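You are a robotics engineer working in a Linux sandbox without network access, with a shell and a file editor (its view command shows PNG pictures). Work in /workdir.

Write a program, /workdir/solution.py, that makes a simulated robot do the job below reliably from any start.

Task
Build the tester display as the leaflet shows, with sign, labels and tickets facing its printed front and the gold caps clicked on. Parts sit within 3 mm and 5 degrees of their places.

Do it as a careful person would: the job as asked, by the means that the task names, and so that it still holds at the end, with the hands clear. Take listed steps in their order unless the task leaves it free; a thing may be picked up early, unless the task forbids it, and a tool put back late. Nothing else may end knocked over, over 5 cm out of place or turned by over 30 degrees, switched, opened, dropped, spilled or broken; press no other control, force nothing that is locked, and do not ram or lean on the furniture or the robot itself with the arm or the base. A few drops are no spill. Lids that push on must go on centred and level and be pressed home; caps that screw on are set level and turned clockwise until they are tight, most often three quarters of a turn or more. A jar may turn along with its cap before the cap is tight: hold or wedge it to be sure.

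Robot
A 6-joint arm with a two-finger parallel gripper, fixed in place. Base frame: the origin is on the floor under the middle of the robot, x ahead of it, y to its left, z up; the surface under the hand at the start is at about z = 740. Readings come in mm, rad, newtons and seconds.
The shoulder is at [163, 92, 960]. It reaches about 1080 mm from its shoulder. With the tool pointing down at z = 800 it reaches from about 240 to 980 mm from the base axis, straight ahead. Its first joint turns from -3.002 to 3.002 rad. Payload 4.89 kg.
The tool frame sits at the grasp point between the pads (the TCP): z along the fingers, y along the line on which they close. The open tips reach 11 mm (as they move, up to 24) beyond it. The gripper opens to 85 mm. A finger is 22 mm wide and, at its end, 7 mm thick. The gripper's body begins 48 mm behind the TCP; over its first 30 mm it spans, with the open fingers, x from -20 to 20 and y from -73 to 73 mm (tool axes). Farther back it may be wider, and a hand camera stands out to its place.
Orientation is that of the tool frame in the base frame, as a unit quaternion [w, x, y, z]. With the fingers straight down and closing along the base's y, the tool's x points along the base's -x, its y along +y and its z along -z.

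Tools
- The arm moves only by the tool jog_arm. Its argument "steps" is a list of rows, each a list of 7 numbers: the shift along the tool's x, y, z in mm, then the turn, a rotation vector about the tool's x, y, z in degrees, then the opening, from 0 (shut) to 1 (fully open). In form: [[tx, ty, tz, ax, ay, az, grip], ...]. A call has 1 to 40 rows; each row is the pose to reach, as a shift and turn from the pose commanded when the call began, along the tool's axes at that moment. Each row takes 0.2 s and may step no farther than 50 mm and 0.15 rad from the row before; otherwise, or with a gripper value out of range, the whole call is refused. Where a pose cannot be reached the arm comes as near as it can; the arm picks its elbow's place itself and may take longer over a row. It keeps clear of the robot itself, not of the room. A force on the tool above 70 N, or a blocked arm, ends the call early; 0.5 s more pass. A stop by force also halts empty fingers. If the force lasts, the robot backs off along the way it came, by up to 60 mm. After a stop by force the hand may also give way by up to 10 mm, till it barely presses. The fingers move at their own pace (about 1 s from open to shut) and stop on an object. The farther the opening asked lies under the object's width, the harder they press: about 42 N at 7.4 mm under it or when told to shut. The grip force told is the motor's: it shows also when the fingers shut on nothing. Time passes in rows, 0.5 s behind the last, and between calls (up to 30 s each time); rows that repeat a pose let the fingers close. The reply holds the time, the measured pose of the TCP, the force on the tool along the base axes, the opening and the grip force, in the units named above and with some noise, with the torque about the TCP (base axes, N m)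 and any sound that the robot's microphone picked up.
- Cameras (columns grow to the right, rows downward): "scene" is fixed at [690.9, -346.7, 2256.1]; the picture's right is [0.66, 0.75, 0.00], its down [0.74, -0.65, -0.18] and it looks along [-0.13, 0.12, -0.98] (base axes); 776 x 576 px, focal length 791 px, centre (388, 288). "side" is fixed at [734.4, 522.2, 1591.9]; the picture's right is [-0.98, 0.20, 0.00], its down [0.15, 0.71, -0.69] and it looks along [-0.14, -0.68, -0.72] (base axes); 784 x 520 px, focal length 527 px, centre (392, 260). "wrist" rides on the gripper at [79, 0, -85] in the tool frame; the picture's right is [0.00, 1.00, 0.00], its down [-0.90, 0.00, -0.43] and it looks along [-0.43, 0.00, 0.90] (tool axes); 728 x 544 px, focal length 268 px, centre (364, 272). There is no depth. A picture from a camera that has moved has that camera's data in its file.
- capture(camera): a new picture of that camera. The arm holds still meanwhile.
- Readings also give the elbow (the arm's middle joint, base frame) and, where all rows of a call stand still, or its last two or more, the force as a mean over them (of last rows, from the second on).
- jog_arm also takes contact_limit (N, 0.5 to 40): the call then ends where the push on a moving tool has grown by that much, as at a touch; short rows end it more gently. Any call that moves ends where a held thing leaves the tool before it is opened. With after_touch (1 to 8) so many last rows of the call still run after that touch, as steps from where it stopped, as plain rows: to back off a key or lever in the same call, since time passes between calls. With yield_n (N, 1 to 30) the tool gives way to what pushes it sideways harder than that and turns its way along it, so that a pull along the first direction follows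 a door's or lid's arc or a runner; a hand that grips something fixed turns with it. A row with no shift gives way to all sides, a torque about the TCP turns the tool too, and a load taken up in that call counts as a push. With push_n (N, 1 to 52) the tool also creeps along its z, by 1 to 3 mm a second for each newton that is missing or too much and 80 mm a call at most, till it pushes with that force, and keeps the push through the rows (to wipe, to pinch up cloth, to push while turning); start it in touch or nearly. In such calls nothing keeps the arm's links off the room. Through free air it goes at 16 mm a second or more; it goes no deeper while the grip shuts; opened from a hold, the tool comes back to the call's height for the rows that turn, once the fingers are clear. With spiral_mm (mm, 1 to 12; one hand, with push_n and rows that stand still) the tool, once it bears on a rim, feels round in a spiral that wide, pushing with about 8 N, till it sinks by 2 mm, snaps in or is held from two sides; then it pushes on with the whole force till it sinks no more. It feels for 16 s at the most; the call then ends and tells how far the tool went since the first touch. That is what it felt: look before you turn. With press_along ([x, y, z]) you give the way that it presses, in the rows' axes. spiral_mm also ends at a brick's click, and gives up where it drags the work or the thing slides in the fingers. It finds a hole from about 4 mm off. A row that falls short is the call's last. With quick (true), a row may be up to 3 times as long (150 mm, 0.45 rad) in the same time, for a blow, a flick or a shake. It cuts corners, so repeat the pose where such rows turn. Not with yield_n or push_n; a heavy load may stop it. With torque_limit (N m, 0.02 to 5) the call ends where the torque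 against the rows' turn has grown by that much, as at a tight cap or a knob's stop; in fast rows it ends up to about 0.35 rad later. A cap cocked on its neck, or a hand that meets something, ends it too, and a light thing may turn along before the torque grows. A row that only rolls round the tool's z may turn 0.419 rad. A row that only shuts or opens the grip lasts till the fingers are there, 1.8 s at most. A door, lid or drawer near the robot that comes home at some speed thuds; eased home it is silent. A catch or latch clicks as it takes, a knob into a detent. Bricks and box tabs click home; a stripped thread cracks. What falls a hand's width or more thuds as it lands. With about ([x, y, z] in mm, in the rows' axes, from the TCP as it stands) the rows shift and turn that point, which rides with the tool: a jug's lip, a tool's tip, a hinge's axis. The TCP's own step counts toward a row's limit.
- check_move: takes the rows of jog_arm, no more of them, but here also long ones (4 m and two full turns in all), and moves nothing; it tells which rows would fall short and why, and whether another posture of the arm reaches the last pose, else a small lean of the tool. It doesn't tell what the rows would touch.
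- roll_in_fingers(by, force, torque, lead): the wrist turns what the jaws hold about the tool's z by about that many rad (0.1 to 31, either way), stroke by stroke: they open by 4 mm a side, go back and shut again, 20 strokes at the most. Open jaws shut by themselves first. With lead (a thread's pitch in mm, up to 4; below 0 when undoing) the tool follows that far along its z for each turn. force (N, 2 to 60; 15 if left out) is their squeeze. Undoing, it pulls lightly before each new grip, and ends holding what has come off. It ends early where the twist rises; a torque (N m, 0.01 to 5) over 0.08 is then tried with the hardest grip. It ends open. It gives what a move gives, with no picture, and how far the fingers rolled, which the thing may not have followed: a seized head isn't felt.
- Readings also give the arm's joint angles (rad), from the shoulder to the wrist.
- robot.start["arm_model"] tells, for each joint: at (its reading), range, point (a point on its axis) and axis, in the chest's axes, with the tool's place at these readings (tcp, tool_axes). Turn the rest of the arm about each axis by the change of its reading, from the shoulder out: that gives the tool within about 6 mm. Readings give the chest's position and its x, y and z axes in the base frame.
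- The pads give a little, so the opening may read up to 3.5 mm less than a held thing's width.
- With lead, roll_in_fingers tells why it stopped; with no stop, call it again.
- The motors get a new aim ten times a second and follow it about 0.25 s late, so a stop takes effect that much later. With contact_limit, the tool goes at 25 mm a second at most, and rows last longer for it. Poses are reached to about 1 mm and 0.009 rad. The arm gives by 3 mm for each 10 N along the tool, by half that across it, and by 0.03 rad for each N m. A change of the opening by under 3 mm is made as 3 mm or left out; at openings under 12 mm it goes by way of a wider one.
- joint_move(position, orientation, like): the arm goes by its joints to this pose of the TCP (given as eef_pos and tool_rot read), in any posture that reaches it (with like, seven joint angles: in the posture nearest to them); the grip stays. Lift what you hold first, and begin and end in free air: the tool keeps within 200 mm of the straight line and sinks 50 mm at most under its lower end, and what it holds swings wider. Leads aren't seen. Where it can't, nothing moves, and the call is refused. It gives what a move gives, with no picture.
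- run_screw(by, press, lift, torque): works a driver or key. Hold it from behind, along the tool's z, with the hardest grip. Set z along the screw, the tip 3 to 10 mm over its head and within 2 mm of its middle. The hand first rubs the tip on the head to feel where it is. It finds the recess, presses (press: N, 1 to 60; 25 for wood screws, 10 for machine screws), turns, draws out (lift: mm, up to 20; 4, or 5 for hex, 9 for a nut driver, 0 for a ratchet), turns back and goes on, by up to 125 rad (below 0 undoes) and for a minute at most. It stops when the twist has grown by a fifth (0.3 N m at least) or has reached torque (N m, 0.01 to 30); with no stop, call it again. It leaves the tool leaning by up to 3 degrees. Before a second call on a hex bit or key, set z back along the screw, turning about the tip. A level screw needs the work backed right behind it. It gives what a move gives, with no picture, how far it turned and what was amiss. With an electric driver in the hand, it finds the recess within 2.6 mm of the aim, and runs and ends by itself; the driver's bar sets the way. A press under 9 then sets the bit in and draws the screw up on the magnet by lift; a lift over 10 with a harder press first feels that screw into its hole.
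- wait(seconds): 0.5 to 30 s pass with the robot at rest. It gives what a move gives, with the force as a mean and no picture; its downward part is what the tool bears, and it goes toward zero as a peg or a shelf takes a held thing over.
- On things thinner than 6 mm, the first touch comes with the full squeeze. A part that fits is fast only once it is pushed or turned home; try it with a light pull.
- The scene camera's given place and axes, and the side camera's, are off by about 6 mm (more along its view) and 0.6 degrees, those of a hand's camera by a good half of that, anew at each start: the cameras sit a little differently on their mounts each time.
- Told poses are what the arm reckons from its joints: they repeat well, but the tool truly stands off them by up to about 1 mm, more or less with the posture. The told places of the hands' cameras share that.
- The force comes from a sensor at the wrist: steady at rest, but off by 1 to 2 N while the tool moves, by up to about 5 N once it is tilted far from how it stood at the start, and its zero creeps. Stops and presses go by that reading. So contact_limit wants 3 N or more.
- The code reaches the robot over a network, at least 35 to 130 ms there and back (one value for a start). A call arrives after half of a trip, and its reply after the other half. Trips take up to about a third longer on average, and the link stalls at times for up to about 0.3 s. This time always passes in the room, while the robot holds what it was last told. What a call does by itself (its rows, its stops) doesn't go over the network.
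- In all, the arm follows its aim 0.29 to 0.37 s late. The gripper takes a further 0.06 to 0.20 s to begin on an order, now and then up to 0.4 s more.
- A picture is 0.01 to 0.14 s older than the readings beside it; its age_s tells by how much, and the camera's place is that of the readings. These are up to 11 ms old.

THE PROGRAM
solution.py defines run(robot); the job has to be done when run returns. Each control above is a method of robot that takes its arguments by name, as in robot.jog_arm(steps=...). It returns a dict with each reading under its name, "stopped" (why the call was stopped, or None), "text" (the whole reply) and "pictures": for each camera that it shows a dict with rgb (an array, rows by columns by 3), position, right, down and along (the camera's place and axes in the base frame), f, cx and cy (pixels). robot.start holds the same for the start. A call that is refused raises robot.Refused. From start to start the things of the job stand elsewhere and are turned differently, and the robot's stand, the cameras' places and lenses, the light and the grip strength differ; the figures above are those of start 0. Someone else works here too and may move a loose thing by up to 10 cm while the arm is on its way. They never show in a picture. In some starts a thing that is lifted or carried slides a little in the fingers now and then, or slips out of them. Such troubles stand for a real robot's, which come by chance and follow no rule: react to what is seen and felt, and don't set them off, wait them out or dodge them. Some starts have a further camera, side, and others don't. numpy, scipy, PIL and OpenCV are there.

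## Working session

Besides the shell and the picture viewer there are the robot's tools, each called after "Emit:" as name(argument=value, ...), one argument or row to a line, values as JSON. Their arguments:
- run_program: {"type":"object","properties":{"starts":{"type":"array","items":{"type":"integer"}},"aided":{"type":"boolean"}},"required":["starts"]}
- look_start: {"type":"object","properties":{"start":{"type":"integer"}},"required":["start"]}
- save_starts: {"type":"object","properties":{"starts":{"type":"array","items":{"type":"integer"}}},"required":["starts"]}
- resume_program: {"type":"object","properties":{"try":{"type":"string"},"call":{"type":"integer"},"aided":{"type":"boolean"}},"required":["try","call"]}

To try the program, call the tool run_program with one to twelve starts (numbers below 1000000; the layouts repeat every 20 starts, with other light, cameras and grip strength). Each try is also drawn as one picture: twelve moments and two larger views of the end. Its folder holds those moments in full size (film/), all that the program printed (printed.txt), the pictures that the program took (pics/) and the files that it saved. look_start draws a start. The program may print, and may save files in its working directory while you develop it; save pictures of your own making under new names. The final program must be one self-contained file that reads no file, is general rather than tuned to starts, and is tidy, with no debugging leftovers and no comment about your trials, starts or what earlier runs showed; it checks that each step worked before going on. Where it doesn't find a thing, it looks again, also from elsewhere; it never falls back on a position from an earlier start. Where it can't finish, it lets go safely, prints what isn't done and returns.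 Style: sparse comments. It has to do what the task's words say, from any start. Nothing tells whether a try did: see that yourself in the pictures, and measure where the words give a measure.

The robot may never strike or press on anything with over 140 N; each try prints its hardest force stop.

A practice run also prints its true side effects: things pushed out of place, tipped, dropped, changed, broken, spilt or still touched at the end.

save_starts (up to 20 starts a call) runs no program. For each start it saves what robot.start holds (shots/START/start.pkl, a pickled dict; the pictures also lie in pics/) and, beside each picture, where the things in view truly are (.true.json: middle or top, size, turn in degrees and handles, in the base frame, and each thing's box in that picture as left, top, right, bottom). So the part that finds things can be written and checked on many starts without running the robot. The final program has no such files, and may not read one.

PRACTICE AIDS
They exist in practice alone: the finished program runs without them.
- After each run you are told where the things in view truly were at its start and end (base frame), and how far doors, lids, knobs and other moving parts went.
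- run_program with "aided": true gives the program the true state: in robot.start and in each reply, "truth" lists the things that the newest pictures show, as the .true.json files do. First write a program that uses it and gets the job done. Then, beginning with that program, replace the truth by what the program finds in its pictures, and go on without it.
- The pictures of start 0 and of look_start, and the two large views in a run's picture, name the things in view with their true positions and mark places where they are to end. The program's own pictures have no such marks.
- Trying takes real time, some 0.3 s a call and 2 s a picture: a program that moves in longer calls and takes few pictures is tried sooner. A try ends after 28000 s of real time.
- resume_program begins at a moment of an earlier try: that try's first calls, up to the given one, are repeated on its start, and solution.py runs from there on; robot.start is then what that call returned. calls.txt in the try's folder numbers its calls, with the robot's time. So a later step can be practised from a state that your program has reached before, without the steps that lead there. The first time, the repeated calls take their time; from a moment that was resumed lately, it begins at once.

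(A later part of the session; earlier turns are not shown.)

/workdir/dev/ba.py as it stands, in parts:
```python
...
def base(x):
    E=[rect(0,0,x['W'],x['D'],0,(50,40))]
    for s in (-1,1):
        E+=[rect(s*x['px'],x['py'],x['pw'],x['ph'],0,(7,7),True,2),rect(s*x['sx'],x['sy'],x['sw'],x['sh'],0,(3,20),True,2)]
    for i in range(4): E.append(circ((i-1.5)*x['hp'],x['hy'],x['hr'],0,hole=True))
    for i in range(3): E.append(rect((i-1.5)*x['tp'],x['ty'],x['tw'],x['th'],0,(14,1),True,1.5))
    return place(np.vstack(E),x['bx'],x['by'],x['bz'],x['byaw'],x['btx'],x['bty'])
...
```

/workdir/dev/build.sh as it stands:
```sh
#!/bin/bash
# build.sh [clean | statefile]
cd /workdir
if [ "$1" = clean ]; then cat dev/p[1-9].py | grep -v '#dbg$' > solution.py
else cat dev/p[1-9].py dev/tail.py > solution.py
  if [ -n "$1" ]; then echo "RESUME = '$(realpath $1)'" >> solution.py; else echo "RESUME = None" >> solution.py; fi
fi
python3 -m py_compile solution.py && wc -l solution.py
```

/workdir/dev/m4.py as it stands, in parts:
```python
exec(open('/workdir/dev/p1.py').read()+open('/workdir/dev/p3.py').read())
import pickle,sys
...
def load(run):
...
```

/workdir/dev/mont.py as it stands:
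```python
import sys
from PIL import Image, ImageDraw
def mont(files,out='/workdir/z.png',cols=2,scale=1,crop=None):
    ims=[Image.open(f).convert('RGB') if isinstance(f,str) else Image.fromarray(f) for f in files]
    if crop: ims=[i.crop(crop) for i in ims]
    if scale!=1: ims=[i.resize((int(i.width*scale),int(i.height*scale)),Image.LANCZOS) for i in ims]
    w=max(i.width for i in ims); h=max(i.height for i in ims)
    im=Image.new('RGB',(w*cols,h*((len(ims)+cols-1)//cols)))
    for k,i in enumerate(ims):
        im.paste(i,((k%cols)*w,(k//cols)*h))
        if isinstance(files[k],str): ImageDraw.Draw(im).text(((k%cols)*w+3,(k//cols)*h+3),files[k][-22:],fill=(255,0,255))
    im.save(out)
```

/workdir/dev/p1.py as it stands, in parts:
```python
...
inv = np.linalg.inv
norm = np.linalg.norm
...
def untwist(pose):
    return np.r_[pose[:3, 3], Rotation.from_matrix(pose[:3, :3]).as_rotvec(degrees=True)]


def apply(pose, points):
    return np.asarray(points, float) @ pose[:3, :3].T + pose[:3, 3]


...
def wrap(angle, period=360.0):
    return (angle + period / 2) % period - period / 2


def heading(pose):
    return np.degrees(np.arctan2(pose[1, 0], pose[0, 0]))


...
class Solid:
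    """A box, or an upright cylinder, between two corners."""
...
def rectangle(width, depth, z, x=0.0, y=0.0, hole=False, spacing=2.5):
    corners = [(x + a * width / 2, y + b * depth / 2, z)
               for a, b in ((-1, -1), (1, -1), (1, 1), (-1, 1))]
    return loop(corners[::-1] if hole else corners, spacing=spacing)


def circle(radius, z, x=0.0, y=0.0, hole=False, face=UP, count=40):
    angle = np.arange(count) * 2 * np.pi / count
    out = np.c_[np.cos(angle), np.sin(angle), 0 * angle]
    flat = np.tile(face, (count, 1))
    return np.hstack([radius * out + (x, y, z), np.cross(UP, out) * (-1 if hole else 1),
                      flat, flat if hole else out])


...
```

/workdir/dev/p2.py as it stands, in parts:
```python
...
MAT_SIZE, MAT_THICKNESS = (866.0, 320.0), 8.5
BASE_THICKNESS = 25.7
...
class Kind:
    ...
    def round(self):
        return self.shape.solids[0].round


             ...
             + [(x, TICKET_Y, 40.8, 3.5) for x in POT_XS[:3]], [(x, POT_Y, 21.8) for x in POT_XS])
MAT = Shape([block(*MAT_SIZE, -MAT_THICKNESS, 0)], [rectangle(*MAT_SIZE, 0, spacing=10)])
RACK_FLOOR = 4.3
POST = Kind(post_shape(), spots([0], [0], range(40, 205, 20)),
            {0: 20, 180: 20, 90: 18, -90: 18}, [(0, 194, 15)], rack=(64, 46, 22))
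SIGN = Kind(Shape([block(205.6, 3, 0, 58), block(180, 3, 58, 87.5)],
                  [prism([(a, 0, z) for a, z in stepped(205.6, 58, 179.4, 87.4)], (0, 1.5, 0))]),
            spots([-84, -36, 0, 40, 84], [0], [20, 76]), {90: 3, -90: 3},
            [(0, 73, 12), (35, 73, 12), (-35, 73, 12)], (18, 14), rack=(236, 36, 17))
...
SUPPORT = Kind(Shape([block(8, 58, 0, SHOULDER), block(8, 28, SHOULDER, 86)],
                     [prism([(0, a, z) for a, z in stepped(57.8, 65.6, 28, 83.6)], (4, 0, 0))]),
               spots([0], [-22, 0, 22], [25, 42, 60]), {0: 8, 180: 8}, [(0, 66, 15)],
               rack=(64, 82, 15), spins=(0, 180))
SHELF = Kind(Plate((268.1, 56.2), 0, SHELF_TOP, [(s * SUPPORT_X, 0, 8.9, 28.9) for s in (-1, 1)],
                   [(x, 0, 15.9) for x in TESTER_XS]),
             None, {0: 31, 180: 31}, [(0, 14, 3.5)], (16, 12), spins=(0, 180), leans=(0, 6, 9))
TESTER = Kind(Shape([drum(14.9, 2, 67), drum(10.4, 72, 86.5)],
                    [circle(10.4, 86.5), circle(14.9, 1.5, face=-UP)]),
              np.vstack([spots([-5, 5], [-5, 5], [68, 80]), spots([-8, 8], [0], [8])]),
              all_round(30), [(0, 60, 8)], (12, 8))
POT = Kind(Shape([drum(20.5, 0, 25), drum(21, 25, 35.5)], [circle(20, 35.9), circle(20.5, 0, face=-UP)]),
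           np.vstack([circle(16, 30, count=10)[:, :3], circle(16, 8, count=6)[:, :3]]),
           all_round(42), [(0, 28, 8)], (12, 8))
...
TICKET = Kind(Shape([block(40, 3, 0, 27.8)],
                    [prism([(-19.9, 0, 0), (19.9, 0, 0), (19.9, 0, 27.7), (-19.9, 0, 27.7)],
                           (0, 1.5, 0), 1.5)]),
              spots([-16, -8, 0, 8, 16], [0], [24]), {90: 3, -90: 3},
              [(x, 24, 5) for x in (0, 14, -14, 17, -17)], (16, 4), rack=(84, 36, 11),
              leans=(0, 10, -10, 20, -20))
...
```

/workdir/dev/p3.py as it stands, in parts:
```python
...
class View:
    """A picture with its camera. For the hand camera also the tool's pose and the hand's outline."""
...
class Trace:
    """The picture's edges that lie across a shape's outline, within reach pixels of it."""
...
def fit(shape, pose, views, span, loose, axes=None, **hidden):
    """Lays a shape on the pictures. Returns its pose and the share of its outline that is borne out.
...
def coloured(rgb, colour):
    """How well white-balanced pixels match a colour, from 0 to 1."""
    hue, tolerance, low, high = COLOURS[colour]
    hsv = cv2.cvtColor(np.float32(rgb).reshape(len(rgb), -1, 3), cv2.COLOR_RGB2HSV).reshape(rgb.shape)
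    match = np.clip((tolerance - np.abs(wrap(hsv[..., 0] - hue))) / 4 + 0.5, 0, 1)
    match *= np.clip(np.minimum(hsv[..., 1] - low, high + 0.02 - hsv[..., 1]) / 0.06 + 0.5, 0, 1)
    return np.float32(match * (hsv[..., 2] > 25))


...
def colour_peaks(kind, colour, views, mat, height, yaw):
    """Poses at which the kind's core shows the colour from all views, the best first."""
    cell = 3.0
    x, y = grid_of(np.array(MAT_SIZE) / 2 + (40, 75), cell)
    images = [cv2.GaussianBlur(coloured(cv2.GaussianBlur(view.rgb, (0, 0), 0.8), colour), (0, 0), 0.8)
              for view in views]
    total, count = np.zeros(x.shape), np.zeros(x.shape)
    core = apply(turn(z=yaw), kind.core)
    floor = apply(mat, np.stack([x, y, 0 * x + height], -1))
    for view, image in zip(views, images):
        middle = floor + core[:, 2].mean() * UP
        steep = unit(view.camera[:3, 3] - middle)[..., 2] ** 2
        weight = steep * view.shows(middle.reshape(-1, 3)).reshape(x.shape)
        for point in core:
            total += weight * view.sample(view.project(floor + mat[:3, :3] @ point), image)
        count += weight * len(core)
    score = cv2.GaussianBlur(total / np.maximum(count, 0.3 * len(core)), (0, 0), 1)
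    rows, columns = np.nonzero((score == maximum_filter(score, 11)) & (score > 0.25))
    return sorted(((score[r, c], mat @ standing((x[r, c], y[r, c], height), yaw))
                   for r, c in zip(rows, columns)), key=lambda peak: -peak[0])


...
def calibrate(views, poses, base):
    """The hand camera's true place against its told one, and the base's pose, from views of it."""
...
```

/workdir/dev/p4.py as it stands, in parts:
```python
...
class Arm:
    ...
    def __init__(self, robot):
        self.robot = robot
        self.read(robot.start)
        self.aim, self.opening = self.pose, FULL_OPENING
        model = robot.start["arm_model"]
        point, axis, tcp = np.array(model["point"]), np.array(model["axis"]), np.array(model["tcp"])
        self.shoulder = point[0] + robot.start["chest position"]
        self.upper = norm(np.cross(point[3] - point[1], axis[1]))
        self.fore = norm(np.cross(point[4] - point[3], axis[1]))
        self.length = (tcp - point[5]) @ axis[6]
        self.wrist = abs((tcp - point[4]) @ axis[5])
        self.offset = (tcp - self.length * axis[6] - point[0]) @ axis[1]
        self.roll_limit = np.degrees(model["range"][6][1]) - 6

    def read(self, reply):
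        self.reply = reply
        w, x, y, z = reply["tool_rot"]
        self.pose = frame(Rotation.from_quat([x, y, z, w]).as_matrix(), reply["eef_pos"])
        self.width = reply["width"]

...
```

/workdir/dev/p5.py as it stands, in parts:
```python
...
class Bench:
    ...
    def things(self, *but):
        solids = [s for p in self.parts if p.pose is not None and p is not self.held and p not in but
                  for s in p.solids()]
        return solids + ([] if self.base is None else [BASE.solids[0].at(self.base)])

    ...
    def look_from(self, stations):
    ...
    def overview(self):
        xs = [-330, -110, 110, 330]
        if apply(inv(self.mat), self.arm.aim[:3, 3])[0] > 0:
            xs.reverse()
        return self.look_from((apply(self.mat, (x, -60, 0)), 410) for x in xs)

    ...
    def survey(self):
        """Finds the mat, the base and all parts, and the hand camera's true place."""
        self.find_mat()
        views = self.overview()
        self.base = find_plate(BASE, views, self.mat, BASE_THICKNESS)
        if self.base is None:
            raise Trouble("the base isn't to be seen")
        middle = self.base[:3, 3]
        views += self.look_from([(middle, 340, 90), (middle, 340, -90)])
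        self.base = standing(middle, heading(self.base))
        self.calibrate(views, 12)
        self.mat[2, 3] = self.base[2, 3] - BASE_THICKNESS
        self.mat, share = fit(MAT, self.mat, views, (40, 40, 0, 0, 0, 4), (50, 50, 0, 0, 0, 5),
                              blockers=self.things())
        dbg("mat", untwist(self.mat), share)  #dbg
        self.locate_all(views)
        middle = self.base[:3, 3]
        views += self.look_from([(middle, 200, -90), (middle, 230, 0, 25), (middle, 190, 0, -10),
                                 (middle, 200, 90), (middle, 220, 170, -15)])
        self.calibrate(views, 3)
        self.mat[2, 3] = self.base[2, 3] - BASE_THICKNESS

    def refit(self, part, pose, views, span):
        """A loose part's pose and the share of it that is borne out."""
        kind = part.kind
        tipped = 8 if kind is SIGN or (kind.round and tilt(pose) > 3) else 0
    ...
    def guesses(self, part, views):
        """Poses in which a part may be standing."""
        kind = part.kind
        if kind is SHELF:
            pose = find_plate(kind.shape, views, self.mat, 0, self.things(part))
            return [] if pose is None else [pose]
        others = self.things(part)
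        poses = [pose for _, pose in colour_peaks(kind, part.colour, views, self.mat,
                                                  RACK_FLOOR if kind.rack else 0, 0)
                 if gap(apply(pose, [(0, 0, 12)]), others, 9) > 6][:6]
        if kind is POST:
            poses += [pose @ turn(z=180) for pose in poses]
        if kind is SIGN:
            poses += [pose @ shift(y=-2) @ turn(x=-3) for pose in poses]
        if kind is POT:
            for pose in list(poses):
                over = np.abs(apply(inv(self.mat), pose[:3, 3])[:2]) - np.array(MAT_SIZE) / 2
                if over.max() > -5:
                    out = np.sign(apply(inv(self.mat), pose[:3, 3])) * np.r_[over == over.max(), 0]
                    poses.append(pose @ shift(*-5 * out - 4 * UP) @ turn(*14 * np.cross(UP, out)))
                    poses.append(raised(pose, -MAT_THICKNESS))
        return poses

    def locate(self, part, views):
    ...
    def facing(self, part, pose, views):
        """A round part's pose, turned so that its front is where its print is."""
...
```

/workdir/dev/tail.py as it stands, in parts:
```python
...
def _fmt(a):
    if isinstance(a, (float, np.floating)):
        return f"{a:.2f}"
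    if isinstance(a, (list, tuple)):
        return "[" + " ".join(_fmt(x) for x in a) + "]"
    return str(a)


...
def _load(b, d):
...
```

```bash
cd /workdir; cat > dev/h.py <<'E'
"""offline harness: exec(open('dev/h.py').read())"""
import sys,glob,pickle,os,json,time
sys.path.insert(0,'/workdir/dev')
from mont import mont
exec(''.join(open(f).read() for f in sorted(glob.glob('/workdir/dev/p[1-9].py')))+open('/workdir/dev/tail.py').read())
LEVEL=1
def dbg(*a,level=1):
    if level<=LEVEL: print(' '.join(_fmt(x) for x in a))
def dbg_view(v): pass
def dbg_state(*a): pass
def rundir(n): return glob.glob(f'/workdir/runs/{int(n):03d}_*')[0]
def load_view(f):
    d=pickle.load(open(f,'rb')); v=View.__new__(View); v.__dict__.update(d); v.rgb=np.float32(v.rgb)
    v.blockers=[Solid(-h,h,r,p) for h,r,p in d['blockers']]; v.n=int(os.path.basename(f)[:4]); return v
def views_of(n,lo=0,hi=9999): return [load_view(f) for f in sorted(glob.glob(rundir(n)+'/views/*.pkl')) if lo<=int(os.path.basename(f)[:4])<=hi]
def view_at(n,k): return load_view(rundir(n)+f'/views/{k:04d}.pkl')
class _R: pass
def bench_of(n,name='survey',k=0):
    d=pickle.load(open(sorted(glob.glob(rundir(n)+f'/states/*{name}*.pkl'))[k],'rb')); r=_R(); r.start=d['start']
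    b=globals().get('Builder',Bench)(r); _load(b,d); b.P={p.name:p for p in b.parts}; return b
def u8(v): return np.clip(v.rgb,0,255).astype(np.uint8)
def overlay(v,shape,pose,size=70,s=3,**h):
    t=Trace(v,shape,pose,1,**h); H,W=v.rgb.shape[:2]
    if size:
        c=np.median(t.pixels,0).astype(int) if len(t.pixels) else np.array([364,272]); c=np.clip(c,size,[W-size,H-size]); o=c-size
        a=u8(v)[o[1]:o[1]+2*size,o[0]:o[0]+2*size]
    else: a=u8(v); o=np.zeros(2)
    a=cv2.resize(a,None,fx=s,fy=s,interpolation=cv2.INTER_CUBIC)
    for p in ((t.pixels-o+.5)*s-.5).round().astype(int): cv2.circle(a,tuple(map(int,p)),0 if size else 1,(255,0,0),-1)
    return a
def truth0(s):
    out={}
    for f in glob.glob(f'/workdir/shots/{s%20}/pics/*.true.json'):
        for t in json.load(open(f))['things']: out[(t['name'],tuple(t['centre']))]=t
    return list(out.values())
E
sed -i 's/np.degrees(model\["range"\]\[6\]\[1\]) - 6/np.degrees(model["range"][6][1]) - 10/' dev/p4.py
python3 - <<'E'
s=open('/workdir/dev/p2.py').read()
s=s.replace("[rectangle(*MAT_SIZE, 0, spacing=10)])","[rectangle(*MAT_SIZE, 0, hole=True, spacing=10)],\n            bright=True)")
open('/workdir/dev/p2.py','w').write(s)
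E
cat > dev/t3.py <<'E'
exec(open('dev/h.py').read())
b=bench_of(8); V=views_of(8)
for v in V: v.camera=v.told@b.error
m,sh=fit(MAT,b.mat,V[:6],(40,40,0,0,0,4),(50,50,0,0,0,5),blockers=b.things()); print(untwist(inv(b.mat)@m),sh)
mont([overlay(v,MAT,m,0,1) for v in V[:4]],'z.png')
LEVEL=2
for n in ('left cap','blue ticket','steel cup'):
    p=b.P[n]; print([(round(float(s),2),untwist(inv(b.mat)@q)[:2]) for s,q in colour_peaks(p.kind,p.colour,V[:6],b.mat,4.3 if p.kind.rack else 0,0)[:8]]); b.locate(p,V[:6])
E
python3 dev/t3.py
```

```text
[-24.54  -0.06  -0.     0.     0.    -0.  ] 0.6749174917491749
[(1.0, array([ 462., -105.])), (1.0, array([ 462., -102.])), (1.0, array([456., -84.])), (1.0, array([459., -84.])), (1.0, array([462., -84.])), (1.0, array([468., -84.])), (1.0, array([456., -81.])), (1.0, array([459., -81.]))]
  guess left cap [ 465.98 -114.3     0.01   -0.     -0.     -0.  ] 0.19 1.00
  guess left cap [ 463.81 -104.18    0.01   -0.      0.      0.  ] 0.19 1.00
  guess left cap [445.9  -84.    -0.07  -0.    -0.    -0.  ] 0.31 1.00
  guess left cap [452.84 -79.18  -0.02   0.    -0.    -0.  ] 0.33 1.00
  guess left cap [458.2  -87.3   -0.01   0.    -0.     0.  ] 0.27 1.00
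  guess left cap [460.39 -79.52  -0.    -0.    -0.     0.  ] 0.23 1.00
located left cap None 0.42
[(0.9, array([333., 180.]))]
located blue ticket None 0.42
[(1.0, array([-57.,  63.])), (1.0, array([48., 15.])), (1.0, array([ 3., 18.])), (1.0, array([48., 18.])), (1.0, array([-87.,  24.])), (1.0, array([-87.,  27.])), (1.0, array([-84.,  27.])), (1.0, array([-57.,  27.]))]
  guess steel cup [-135.81  234.99    0.01   -0.      0.      0.  ] 0.01 1.00
  guess steel cup [-136.4   235.78    0.     -0.      0.     -0.  ] 0.01 1.00
  guess steel cup [-135.92  235.16    0.     -0.      0.      0.  ] 0.01 1.00
  guess steel cup [-33.1  162.47  -0.09   0.    -0.     0.  ] 0.13 1.00
  guess steel cup [-70.17 171.16   0.02  -0.    -0.    -0.  ] 0.11 1.00
  guess steel cup [-70.11 171.16   0.02  -0.    -0.    -0.  ] 0.11 1.00
located steel cup None 0.42
```

View /workdir/z.png

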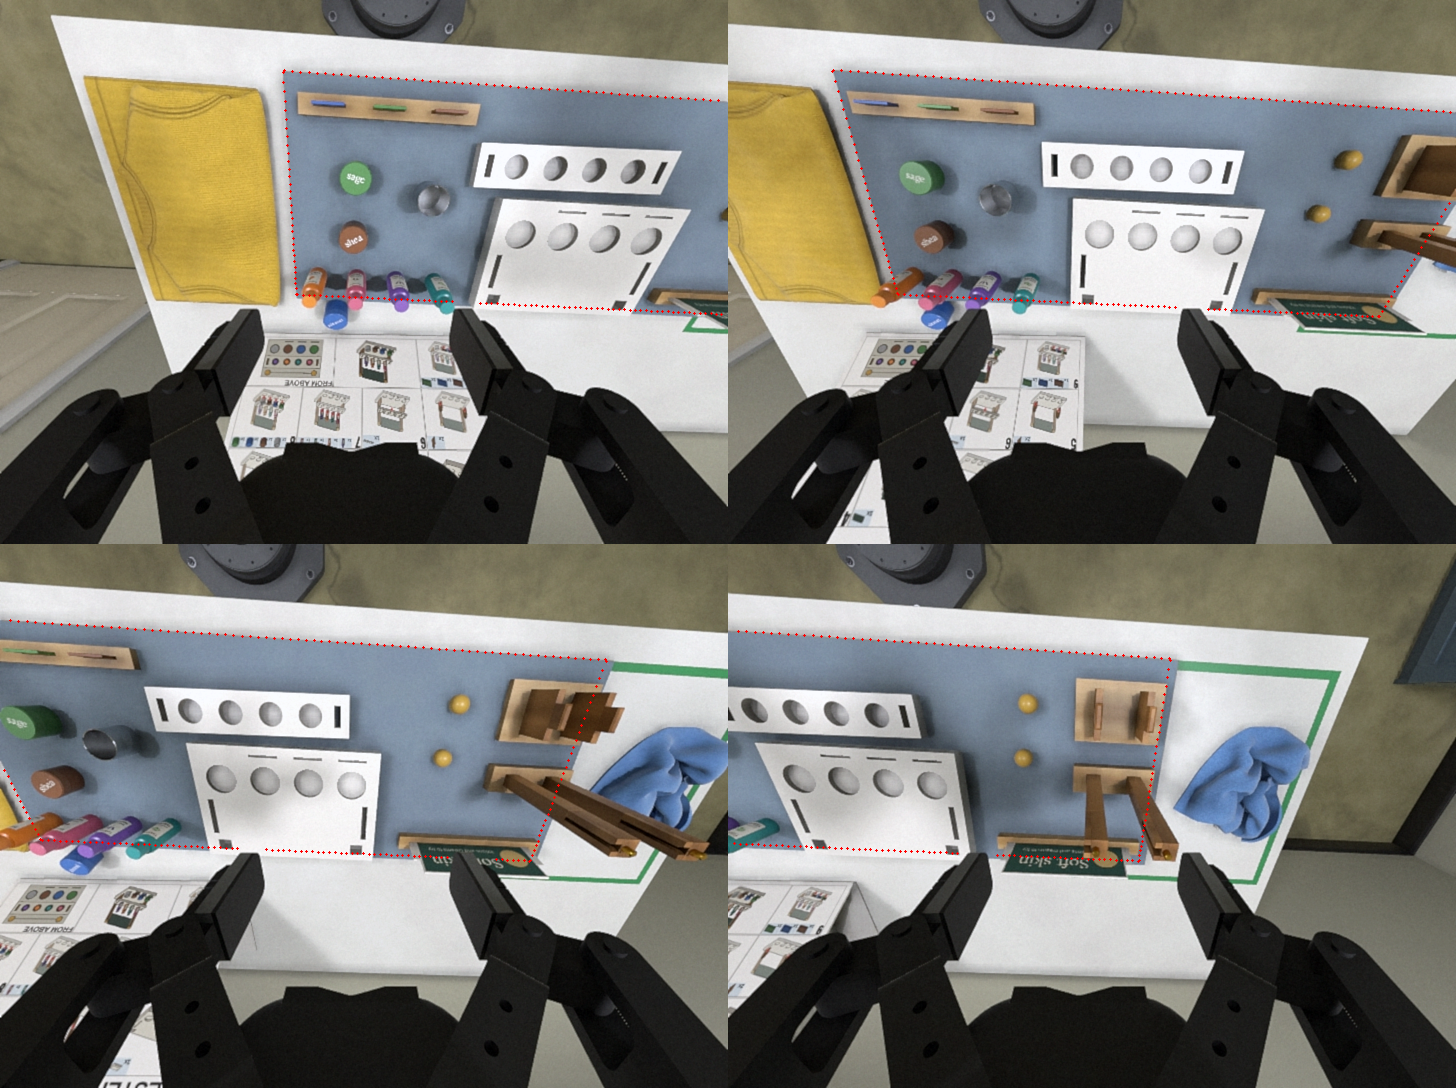

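```bash
cd /workdir; python3 - <<'E'
s=open('dev/p3.py').read()
s=s.replace('''    return np.float32(match * (hsv[..., 2] > 25))''','''    return np.float32(match * (hsv[..., 2] > 25) * (hsv[..., 2] < (160 if colour == "steel" else 999)))''')
s=s.replace('''    rows, columns = np.nonzero((score == maximum_filter(score, 11)) & (score > 0.25))''','''    score -= cv2.GaussianBlur(score, (0, 0), 9, borderType=cv2.BORDER_REPLICATE)
    rows, columns = np.nonzero((score == maximum_filter(score, 11)) & (score > 0.12))''')
open('dev/p3.py','w').write(s)
s=open('dev/p5.py').read()
s=s.replace('''        xs = [-330, -110, 110, 330]
        if apply(inv(self.mat), self.arm.aim[:3, 3])[0] > 0:
            xs.reverse()
        return self.look_from((apply(self.mat, (x, -60, 0)), 410) for x in xs)''','''        side = 1 if apply(inv(self.mat), self.arm.aim[:3, 3])[0] > 0 else -1
        there = [(apply(self.mat, (side * x, -40, 0)), 410) for x in (330, 110, -110, -330)]
        back = [(apply(self.mat, (side * x, -30, 0)), 450, 0, 25) for x in (-270, 0, 270)]
        return self.look_from(there + back)''')
s=s.replace("others, 9) > 6][:6]","others, 9) > 6][:8]")
s=s.replace('''        self.calibrate(views, 3)
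        self.mat[2, 3] = self.base[2, 3] - BASE_THICKNESS
''','''        self.calibrate(views, 3)
        self.mat[2, 3] = self.base[2, 3] - BASE_THICKNESS
        for part in self.parts:
            if part.pose is not None:
                part.pose = self.facing(part, self.refit(part, part.pose, views, 2)[0], views)
''')
open('dev/p5.py','w').write(s)
E
dev/build.sh
```

```text
1179 solution.py
```

Emit:
run_program(
  starts=[0,6,4],
  aided=true,
)

```text
start 0: the program ran to its end; ended at 84 s after 29 calls; force stops 0; side effects: none; picture: runs/009_start0/film.png
truly, at the start (base frame, mm): shelf support middle [786.0, 143.0, 796.0], turned -135.0 degrees; grooved post middle [853.0, 76.0, 862.0], turned -135.0 degrees; shelf support middle [744.0, 100.0, 796.0], turned -135.0 degrees; grooved post middle [811.0, 33.0, 862.0], turned -135.0 degrees; display shelf middle [491.0, -184.0, 758.0], turned -134.0 degrees; header sign middle [873.0, -78.0, 797.0], turned -135.0 degrees; pink tester middle [419.0, -522.0, 793.0], turned -127.0 degrees; teal tester middle [511.0, -430.0, 793.0], turned -147.0 degrees; orange tester middle [373.0, -568.0, 793.0], turned -120.0 degrees; purple tester middle [465.0, -476.0, 793.0], turned -141.0 degrees; green cream pot middle [299.0, -414.0, 767.0], turned 32.0 degrees; green name ticket middle [267.0, -327.0, 767.0], turned -135.0 degrees; blue cream pot middle [444.0, -594.0, 762.0], turned 81.0 degrees; blue name ticket middle [214.0, -380.0, 767.0], turned -135.0 degrees; brown cream pot middle [359.0, -474.0, 767.0], turned 76.0 degrees; brown name ticket middle [320.0, -274.0, 767.0], turned -135.0 degrees
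truly, at the end (base frame, mm): shelf support middle [786.0, 143.0, 796.0], turned -135.0 degrees; grooved post middle [853.0, 76.0, 862.0], turned -135.0 degrees; shelf support middle [744.0, 100.0, 796.0], turned -135.0 degrees; grooved post middle [811.0, 33.0, 862.0], turned -135.0 degrees; display shelf middle [491.0, -184.0, 758.0], turned -134.0 degrees; header sign middle [873.0, -78.0, 797.0], turned -135.0 degrees; pink tester middle [419.0, -522.0, 793.0], turned -127.0 degrees; teal tester middle [511.0, -430.0, 793.0], turned -147.0 degrees; orange tester middle [373.0, -568.0, 793.0], turned -120.0 degrees; purple tester middle [465.0, -476.0, 793.0], turned -141.0 degrees; green cream pot middle [299.0, -414.0, 767.0], turned 32.0 degrees; green name ticket middle [267.0, -327.0, 767.0], turned -135.0 degrees; blue cream pot middle [444.0, -594.0, 762.0], turned 81.0 degrees; blue name ticket middle [214.0, -380.0, 767.0], turned -135.0 degrees; brown cream pot middle [359.0, -474.0, 767.0], turned 76.0 degrees; brown name ticket middle [320.0, -274.0, 767.0], turned -135.0 degrees

start 6: the program ran to its end; ended at 86 s after 29 calls; force stops 0; side effects: none; picture: runs/009_start6/film.png
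truly, at the start (base frame, mm): shelf support middle [963.0, 107.0, 796.0], turned -135.0 degrees; grooved post middle [1030.0, 40.0, 862.0], turned -135.0 degrees; shelf support middle [921.0, 65.0, 796.0], turned -135.0 degrees; grooved post middle [988.0, -2.0, 862.0], turned -135.0 degrees; display shelf middle [673.0, -161.0, 758.0], turned -133.0 degrees; header sign middle [1050.0, -113.0, 797.0], turned -135.0 degrees; pink tester middle [595.0, -557.0, 793.0], turned -127.0 degrees; teal tester middle [710.0, -467.0, 793.0], turned 153.0 degrees; orange tester middle [549.0, -603.0, 793.0], turned -120.0 degrees; purple tester middle [641.0, -511.0, 793.0], turned -141.0 degrees; green cream pot middle [517.0, -535.0, 767.0], turned 131.0 degrees; green name ticket middle [443.0, -363.0, 767.0], turned -135.0 degrees; blue cream pot middle [590.0, -349.0, 767.0], turned 9.0 degrees; blue name ticket middle [390.0, -416.0, 767.0], turned -135.0 degrees; brown cream pot middle [498.0, -438.0, 767.0], turned 47.0 degrees; brown name ticket middle [496.0, -310.0, 767.0], turned -135.0 degrees
truly, at the end (base frame, mm): shelf support middle [963.0, 107.0, 796.0], turned -135.0 degrees; grooved post middle [1030.0, 40.0, 862.0], turned -135.0 degrees; shelf support middle [921.0, 65.0, 796.0], turned -135.0 degrees; grooved post middle [988.0, -2.0, 862.0], turned -135.0 degrees; display shelf middle [673.0, -161.0, 758.0], turned -133.0 degrees; header sign middle [1050.0, -113.0, 797.0], turned -135.0 degrees; pink tester middle [595.0, -557.0, 793.0], turned -127.0 degrees; teal tester middle [710.0, -467.0, 793.0], turned 153.0 degrees; orange tester middle [549.0, -603.0, 793.0], turned -120.0 degrees; purple tester middle [641.0, -511.0, 793.0], turned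 -141.0 degrees; green cream pot middle [517.0, -535.0, 767.0], turned 131.0 degrees; green name ticket middle [443.0, -363.0, 767.0], turned -135.0 degrees; blue cream pot middle [590.0, -349.0, 767.0], turned 9.0 degrees; blue name ticket middle [390.0, -416.0, 767.0], turned -135.0 degrees; brown cream pot middle [498.0, -438.0, 767.0], turned 47.0 degrees; brown name ticket middle [496.0, -310.0, 767.0], turned -135.0 degrees

start 4: the program ran to its end; ended at 79 s after 27 calls; force stops 0; side effects: none; picture: runs/009_start4/film.png
truly, at the start (base frame, mm): shelf support middle [892.0, -34.0, 796.0], turned -135.0 degrees; grooved post middle [960.0, -101.0, 862.0], turned -135.0 degrees; shelf support middle [850.0, -77.0, 796.0], turned -135.0 degrees; grooved post middle [917.0, -144.0, 862.0], turned -135.0 degrees; display shelf middle [621.0, -285.0, 758.0], turned -129.0 degrees; header sign middle [979.0, -255.0, 797.0], turned -135.0 degrees; pink tester middle [525.0, -699.0, 793.0], turned -127.0 degrees; teal tester middle [600.0, -608.0, 793.0], turned -101.0 degrees; orange tester middle [479.0, -745.0, 793.0], turned -120.0 degrees; purple tester middle [570.0, -653.0, 793.0], turned -141.0 degrees; green cream pot middle [433.0, -656.0, 767.0], turned -128.0 degrees; green name ticket middle [373.0, -504.0, 767.0], turned -135.0 degrees; blue cream pot middle [665.0, -651.0, 763.0], turned -78.0 degrees; blue name ticket middle [319.0, -557.0, 767.0], turned -135.0 degrees; brown cream pot middle [489.0, -600.0, 767.0], turned -129.0 degrees; brown name ticket middle [426.0, -451.0, 767.0], turned -135.0 degrees
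truly, at the end (base frame, mm): shelf support middle [892.0, -34.0, 796.0], turned -135.0 degrees; grooved post middle [960.0, -101.0, 862.0], turned -135.0 degrees; shelf support middle [850.0, -77.0, 796.0], turned -135.0 degrees; grooved post middle [917.0, -144.0, 862.0], turned -135.0 degrees; display shelf middle [621.0, -285.0, 758.0], turned -129.0 degrees; header sign middle [979.0, -255.0, 797.0], turned -135.0 degrees; pink tester middle [525.0, -699.0, 793.0], turned -127.0 degrees; teal tester middle [600.0, -608.0, 793.0], turned -101.0 degrees; orange tester middle [479.0, -745.0, 793.0], turned -120.0 degrees; purple tester middle [570.0, -653.0, 793.0], turned -141.0 degrees; green cream pot middle [433.0, -656.0, 767.0], turned -128.0 degrees; green name ticket middle [373.0, -504.0, 767.0], turned -135.0 degrees; blue cream pot middle [665.0, -651.0, 763.0], turned -78.0 degrees; blue name ticket middle [319.0, -557.0, 767.0], turned -135.0 degrees; brown cream pot middle [489.0, -600.0, 767.0], turned -129.0 degrees; brown name ticket middle [426.0, -451.0, 767.0], turned -135.0 degrees
```

```bash
cd /workdir; python3 - <<'E'
s=open('dev/h.py').read()
s=s.replace("def rundir(n): return glob.glob(f'/workdir/runs/{int(n):03d}_*')[0]","""def rundir(n):
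    n,_,s=str(n).partition('/'); return glob.glob(f'/workdir/runs/{int(n):03d}_'+(f'start{s}' if s else '*'))[0]""")
s+='''
TN={POST:'grooved post',SIGN:'header sign',SUPPORT:'shelf support',SHELF:'display shelf'}
def tname(p): return TN.get(p.kind) or {TESTER:p.colour+' tester',POT:p.colour+' cream pot',TICKET:p.colour+' name ticket'}.get(p.kind)
def compare(b,T):
    out=[]
    for p in b.parts:
        if p.pose is None: out.append(p.name+' MISSING'); continue
        c=[t for t in T if t['name']==tname(p)]
        if not c: continue
        m=apply(p.pose,(0,0,c[0]['size'][2]/2)); t=min(c,key=lambda t:norm(m-t['centre']))
        e=m-t['centre']; y=wrap(heading(p.pose)-t['yaw'],180 if len(p.kind.spins)==2 else 360)
        out.append(f"{p.name} {norm(e[:2]):.1f}/{e[2]:.1f}/{y:.0f}"+('!!' if norm(e)>2 or abs(y)>3 else ''))
    return '; '.join(out)
'''
open('dev/h.py','w').write(s)
E
cat > dev/t3.py <<'E'
exec(open('dev/h.py').read())
for s in (0,6,4):
    b=bench_of(f'9/{s}'); print(s,compare(b,truth0(s)))
E
python3 dev/t3.py; grep -h 'calibration\|located.*\(cap\|cup\|None\|ticket\)\| mat \|Error\|Trouble' runs/009*/dbg.txt | cut -c1-150
```

```text
0 left post 0.7/0.3/-0; right post 1.4/-0.2/0; sign 0.9/-2.1/-0!!; left support 0.6/-0.1/0; right support 1.0/-0.2/1; shelf 0.9/-0.4/-0; pink tester 1.3/0.0/-2; teal tester 1.5/0.2/-3; orange tester 1.5/-0.1/0; purple tester 1.4/0.1/-3; green pot 0.6/-0.1/-1; blue pot 0.8/-0.8/-3; brown pot 0.6/-0.2/-2; green ticket 1.2/-0.2/0; blue ticket 1.1/-0.5/0; brown ticket 1.2/0.3/-0
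6 left post 0.8/1.0/-0; right post 1.2/1.1/0; sign 0.8/-1.3/-0; left support 0.4/0.7/0; right support 0.8/0.7/0; shelf 0.8/0.1/-1; pink tester 0.5/0.6/-2; teal tester 0.4/0.6/2; orange tester 0.7/0.3/1; purple tester 0.6/0.5/-2; green pot 0.5/0.2/1; blue pot 0.5/0.1/0; brown pot 0.5/0.3/-2; green ticket 0.8/0.4/0; blue ticket 0.6/-0.4/0; brown ticket 0.7/0.2/0
4 left post 1.2/1.4/-0; right post 0.5/1.3/-0; sign 1.2/-0.7/-0; left support 1.3/1.1/0; right support 0.9/1.2/0; shelf 1.3/-0.0/-0; pink tester 1.2/1.1/0; teal tester 1.1/0.7/-1; orange tester 1.0/0.9/2; purple tester 1.5/0.9/-1; green pot 0.5/0.4/2; blue pot 0.8/-0.0/-177!!; brown pot 1.2/0.5/-0; green ticket 1.0/1.1/-0; blue ticket 1.2/0.6/0; brown ticket 0.6/0.8/0
1 #0 t=0 c=1 mat 0.35 [ 586.39 -218.72  748.5     0.      0.     48.  ]
1 #19 t=35 c=5 calibration shares [1.00 1.00 0.99 0.98 0.99 1.00 1.00 0.99 1.00]
1 #19 t=35 c=5 calibration [ 2.47  5.55 -0.13  0.21  0.33  0.04] [ 616.44 -247.27  774.45   -0.     -0.   -135.07] 0.14
1 #19 t=35 c=5 mat [ 566.52 -204.71  748.75   -0.     -0.   -134.96] 0.44
1 #19 t=35 c=41 located left cap [-235.23  -20.07   -0.16    0.      0.      0.  ] 0.95
1 #19 t=35 c=42 located right cap [-245.29  -95.1    -0.12    0.      0.      0.  ] 0.91
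1 #19 t=35 c=44 located green ticket [ 299.26 -125.95    4.04    0.     -0.      0.01] 0.89
1 #19 t=35 c=45 located blue ticket [ 374.03 -126.16    3.82    0.     -0.      0.21] 0.91
1 #19 t=35 c=46 located brown ticket [ 224.38 -125.88    4.14    0.      0.      0.01] 0.87
1 #19 t=35 c=48 located steel cup [232.75 -20.92   0.42  -0.     0.     0.  ] 0.76
1 #29 t=84 c=50 calibration shares [1.00 1.00 0.99 0.98 0.99 1.00 1.00 0.99 1.00 1.00 1.00 0.99 0.99 1.00]
1 #29 t=84 c=50 calibration [ 2.3   6.01 -0.19  0.26  0.36  0.04] [ 616.58 -247.2   774.49   -0.     -0.   -135.06] 0.15
1 #0 t=0 c=1 mat 0.44 [ 665.72 -374.24  748.5     0.      0.     45.  ]
1 #19 t=35 c=5 calibration shares [1.00 1.00 1.00 1.00 1.00 1.00 1.00 1.00 1.00]
1 #19 t=35 c=5 calibration [ 0.31  0.79  1.21  0.35  0.06 -0.32] [ 724.22 -423.17  775.32   -0.     -0.   -135.02] 0.12
1 #19 t=35 c=5 mat [ 673.71 -380.81  749.62    0.      0.   -134.98] 0.47
1 #19 t=35 c=44 located left cap [-226.76  -39.23   -0.03    0.      0.      0.  ] 0.97
1 #19 t=35 c=46 located right cap [-245.85  -95.26    0.22   -0.     -0.      0.  ] 0.97
1 #19 t=35 c=48 located green ticket [ 298.87 -125.99    4.47    0.     -0.     -0.16] 0.91
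1 #19 t=35 c=49 located blue ticket [ 374.25 -125.86    4.1     0.      0.      0.06] 0.86
1 #19 t=35 c=50 located brown ticket [ 224.24 -125.76    4.27    0.      0.      0.05] 0.94
1 #19 t=35 c=53 located steel cup [249.17 -55.38   0.02  -0.     0.     0.  ] 0.82
1 #27 t=79 c=54 calibration shares [1.00 1.00 1.00 1.00 1.00 1.00 1.00 1.00 1.00 0.99 0.99 0.98 0.99]
1 #27 t=79 c=54 calibration [ 0.23  0.07  1.14  0.28  0.07 -0.32] [ 724.05 -423.07  775.23   -0.     -0.   -135.02] 0.14
1 #0 t=0 c=1 mat 0.43 [ 722.45 -218.77  748.5     0.      0.     45.  ]
1 #19 t=37 c=5 calibration shares [1.00 1.00 0.99 1.00 1.00 1.00 1.00 1.00 1.00]
1 #19 t=37 c=5 calibration [-2.28 -0.32  5.03 -0.47  0.03 -0.22] [ 794.68 -282.25  774.93   -0.     -0.   -135.03] 0.12
1 #19 t=37 c=5 mat [ 741.67 -237.06  749.23    0.      0.   -135.03] 0.39
1 #19 t=37 c=44 located left cap [-246.59    1.55    0.03    0.     -0.      0.  ] 0.95
1 #19 t=37 c=46 located right cap [-245.36  -91.62    0.1     0.     -0.      0.  ] 0.93
1 #19 t=37 c=49 located green ticket [ 299.32 -121.65    4.17   -0.     -0.      0.51] 0.87
1 #19 t=37 c=50 located blue ticket [ 374.4  -121.58    3.64   -0.     -0.      0.42] 0.92
1 #19 t=37 c=51 located brown ticket [ 224.61 -121.64    3.96   -0.      0.      0.48] 0.91
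1 #19 t=37 c=54 located steel cup [274.56  59.87   0.57  -0.    -0.     0.  ] 0.82
1 #29 t=86 c=55 calibration shares [1.00 1.00 1.00 1.00 1.00 1.00 1.00 1.00 1.00 0.99 1.00 0.99 0.98 1.00]
1 #29 t=86 c=55 calibration [-2.46  0.35  4.92 -0.4   0.03 -0.22] [ 794.57 -282.42  775.11   -0.     -0.   -135.03] 0.14
```

```bash
cd /workdir; grep 'guess.*post' runs/009_start6/dbg.txt | cut -c1-120 | head -18; grep -h 'lettering' runs/009*/dbg.txt | cut -c1-100
```

```text
2 #19 t=37 c=10   guess left post [-340.57    8.39    4.07   -0.      0.     -0.56] 0.90 1.00
2 #19 t=37 c=10   guess left post [-400.56    8.34    4.18    0.     -0.      0.42] 0.86 0.83
2 #19 t=37 c=11   guess left post [-421.02   60.9     4.25    0.      0.      1.45] 0.41 0.37
2 #19 t=37 c=11   guess left post [-333.74 -107.17    4.23    0.     -0.     -1.23] 0.35 0.64
2 #19 t=37 c=12   guess left post [392.73 122.47   4.29   0.     0.    15.3 ] 0.30 0.47
2 #19 t=37 c=12   guess left post [392.93 121.11   4.28   0.     0.    10.73] 0.28 0.47
2 #19 t=37 c=12   guess left post [-359.9    81.49    4.27    0.     -0.     -5.23] 0.28 0.25
2 #19 t=37 c=13   guess left post [-445.45  108.05    4.31   -0.      0.     -8.93] 0.30 0.36
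2 #19 t=37 c=13   guess left post [-340.57    8.39    3.92    0.      0.    179.41] 0.89 1.00
2 #19 t=37 c=13   guess left post [-400.57    8.34    4.22    0.      0.   -179.58] 0.85 0.83
2 #19 t=37 c=14   guess left post [-421.02   60.91    4.33   -0.      0.   -178.59] 0.41 0.37
2 #19 t=37 c=14   guess left post [-333.81 -107.05    4.22   -0.     -0.    178.35] 0.36 0.66
2 #19 t=37 c=15   guess left post [ 392.73  122.45    4.28   -0.      0.   -164.78] 0.30 0.47
2 #19 t=37 c=15   guess left post [ 392.92  121.13    4.29   -0.      0.   -169.21] 0.28 0.47
2 #19 t=37 c=15   guess left post [-359.91   81.52    4.3    -0.     -0.    174.74] 0.29 0.25
2 #19 t=37 c=16   guess left post [-445.46  108.06    4.32    0.      0.    171.09] 0.30 0.36
2 #19 t=37 c=17   guess right post [-400.59    8.38    4.16    0.     -0.      0.42] 0.88 0.83
2 #19 t=37 c=17   guess right post [-419.51   58.42    4.37   -0.      0.      5.16] 0.43 0.36
1 #19 t=35 c=35 lettering -15.18 -14.18 0.20 108.52
1 #19 t=35 c=37 lettering 34.03 34.03 -0.08 95.13
1 #19 t=35 c=39 lettering 27.86 29.36 -0.12 135.39
1 #29 t=84 c=58 lettering -0.99 0.01 -0.20 108.84
1 #29 t=84 c=58 lettering 0.06 -0.44 0.08 95.11
1 #29 t=84 c=59 lettering -1.50 -0.00 0.12 135.84
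1 #19 t=35 c=38 lettering 8.63 8.13 -0.33 91.68
1 #19 t=35 c=40 lettering 59.46 58.96 0.30 70.39
1 #19 t=35 c=42 lettering 1.74 5.24 0.32 111.22
1 #27 t=79 c=62 lettering 0.51 0.51 -0.35 91.58
1 #27 t=79 c=62 lettering 8.82 1.32 -1.74 61.17
1 #27 t=79 c=63 lettering -3.46 0.54 0.32 109.97
1 #19 t=37 c=39 lettering 88.15 87.65 0.28 90.31
1 #19 t=37 c=41 lettering -35.80 -35.80 -0.39 74.86
1 #19 t=37 c=42 lettering -0.03 0.97 -0.22 127.24
1 #29 t=86 c=63 lettering 0.52 -0.48 -0.27 90.75
1 #29 t=86 c=64 lettering 0.52 0.02 0.24 63.94
1 #29 t=86 c=64 lettering -1.03 -0.53 0.20 126.73
```

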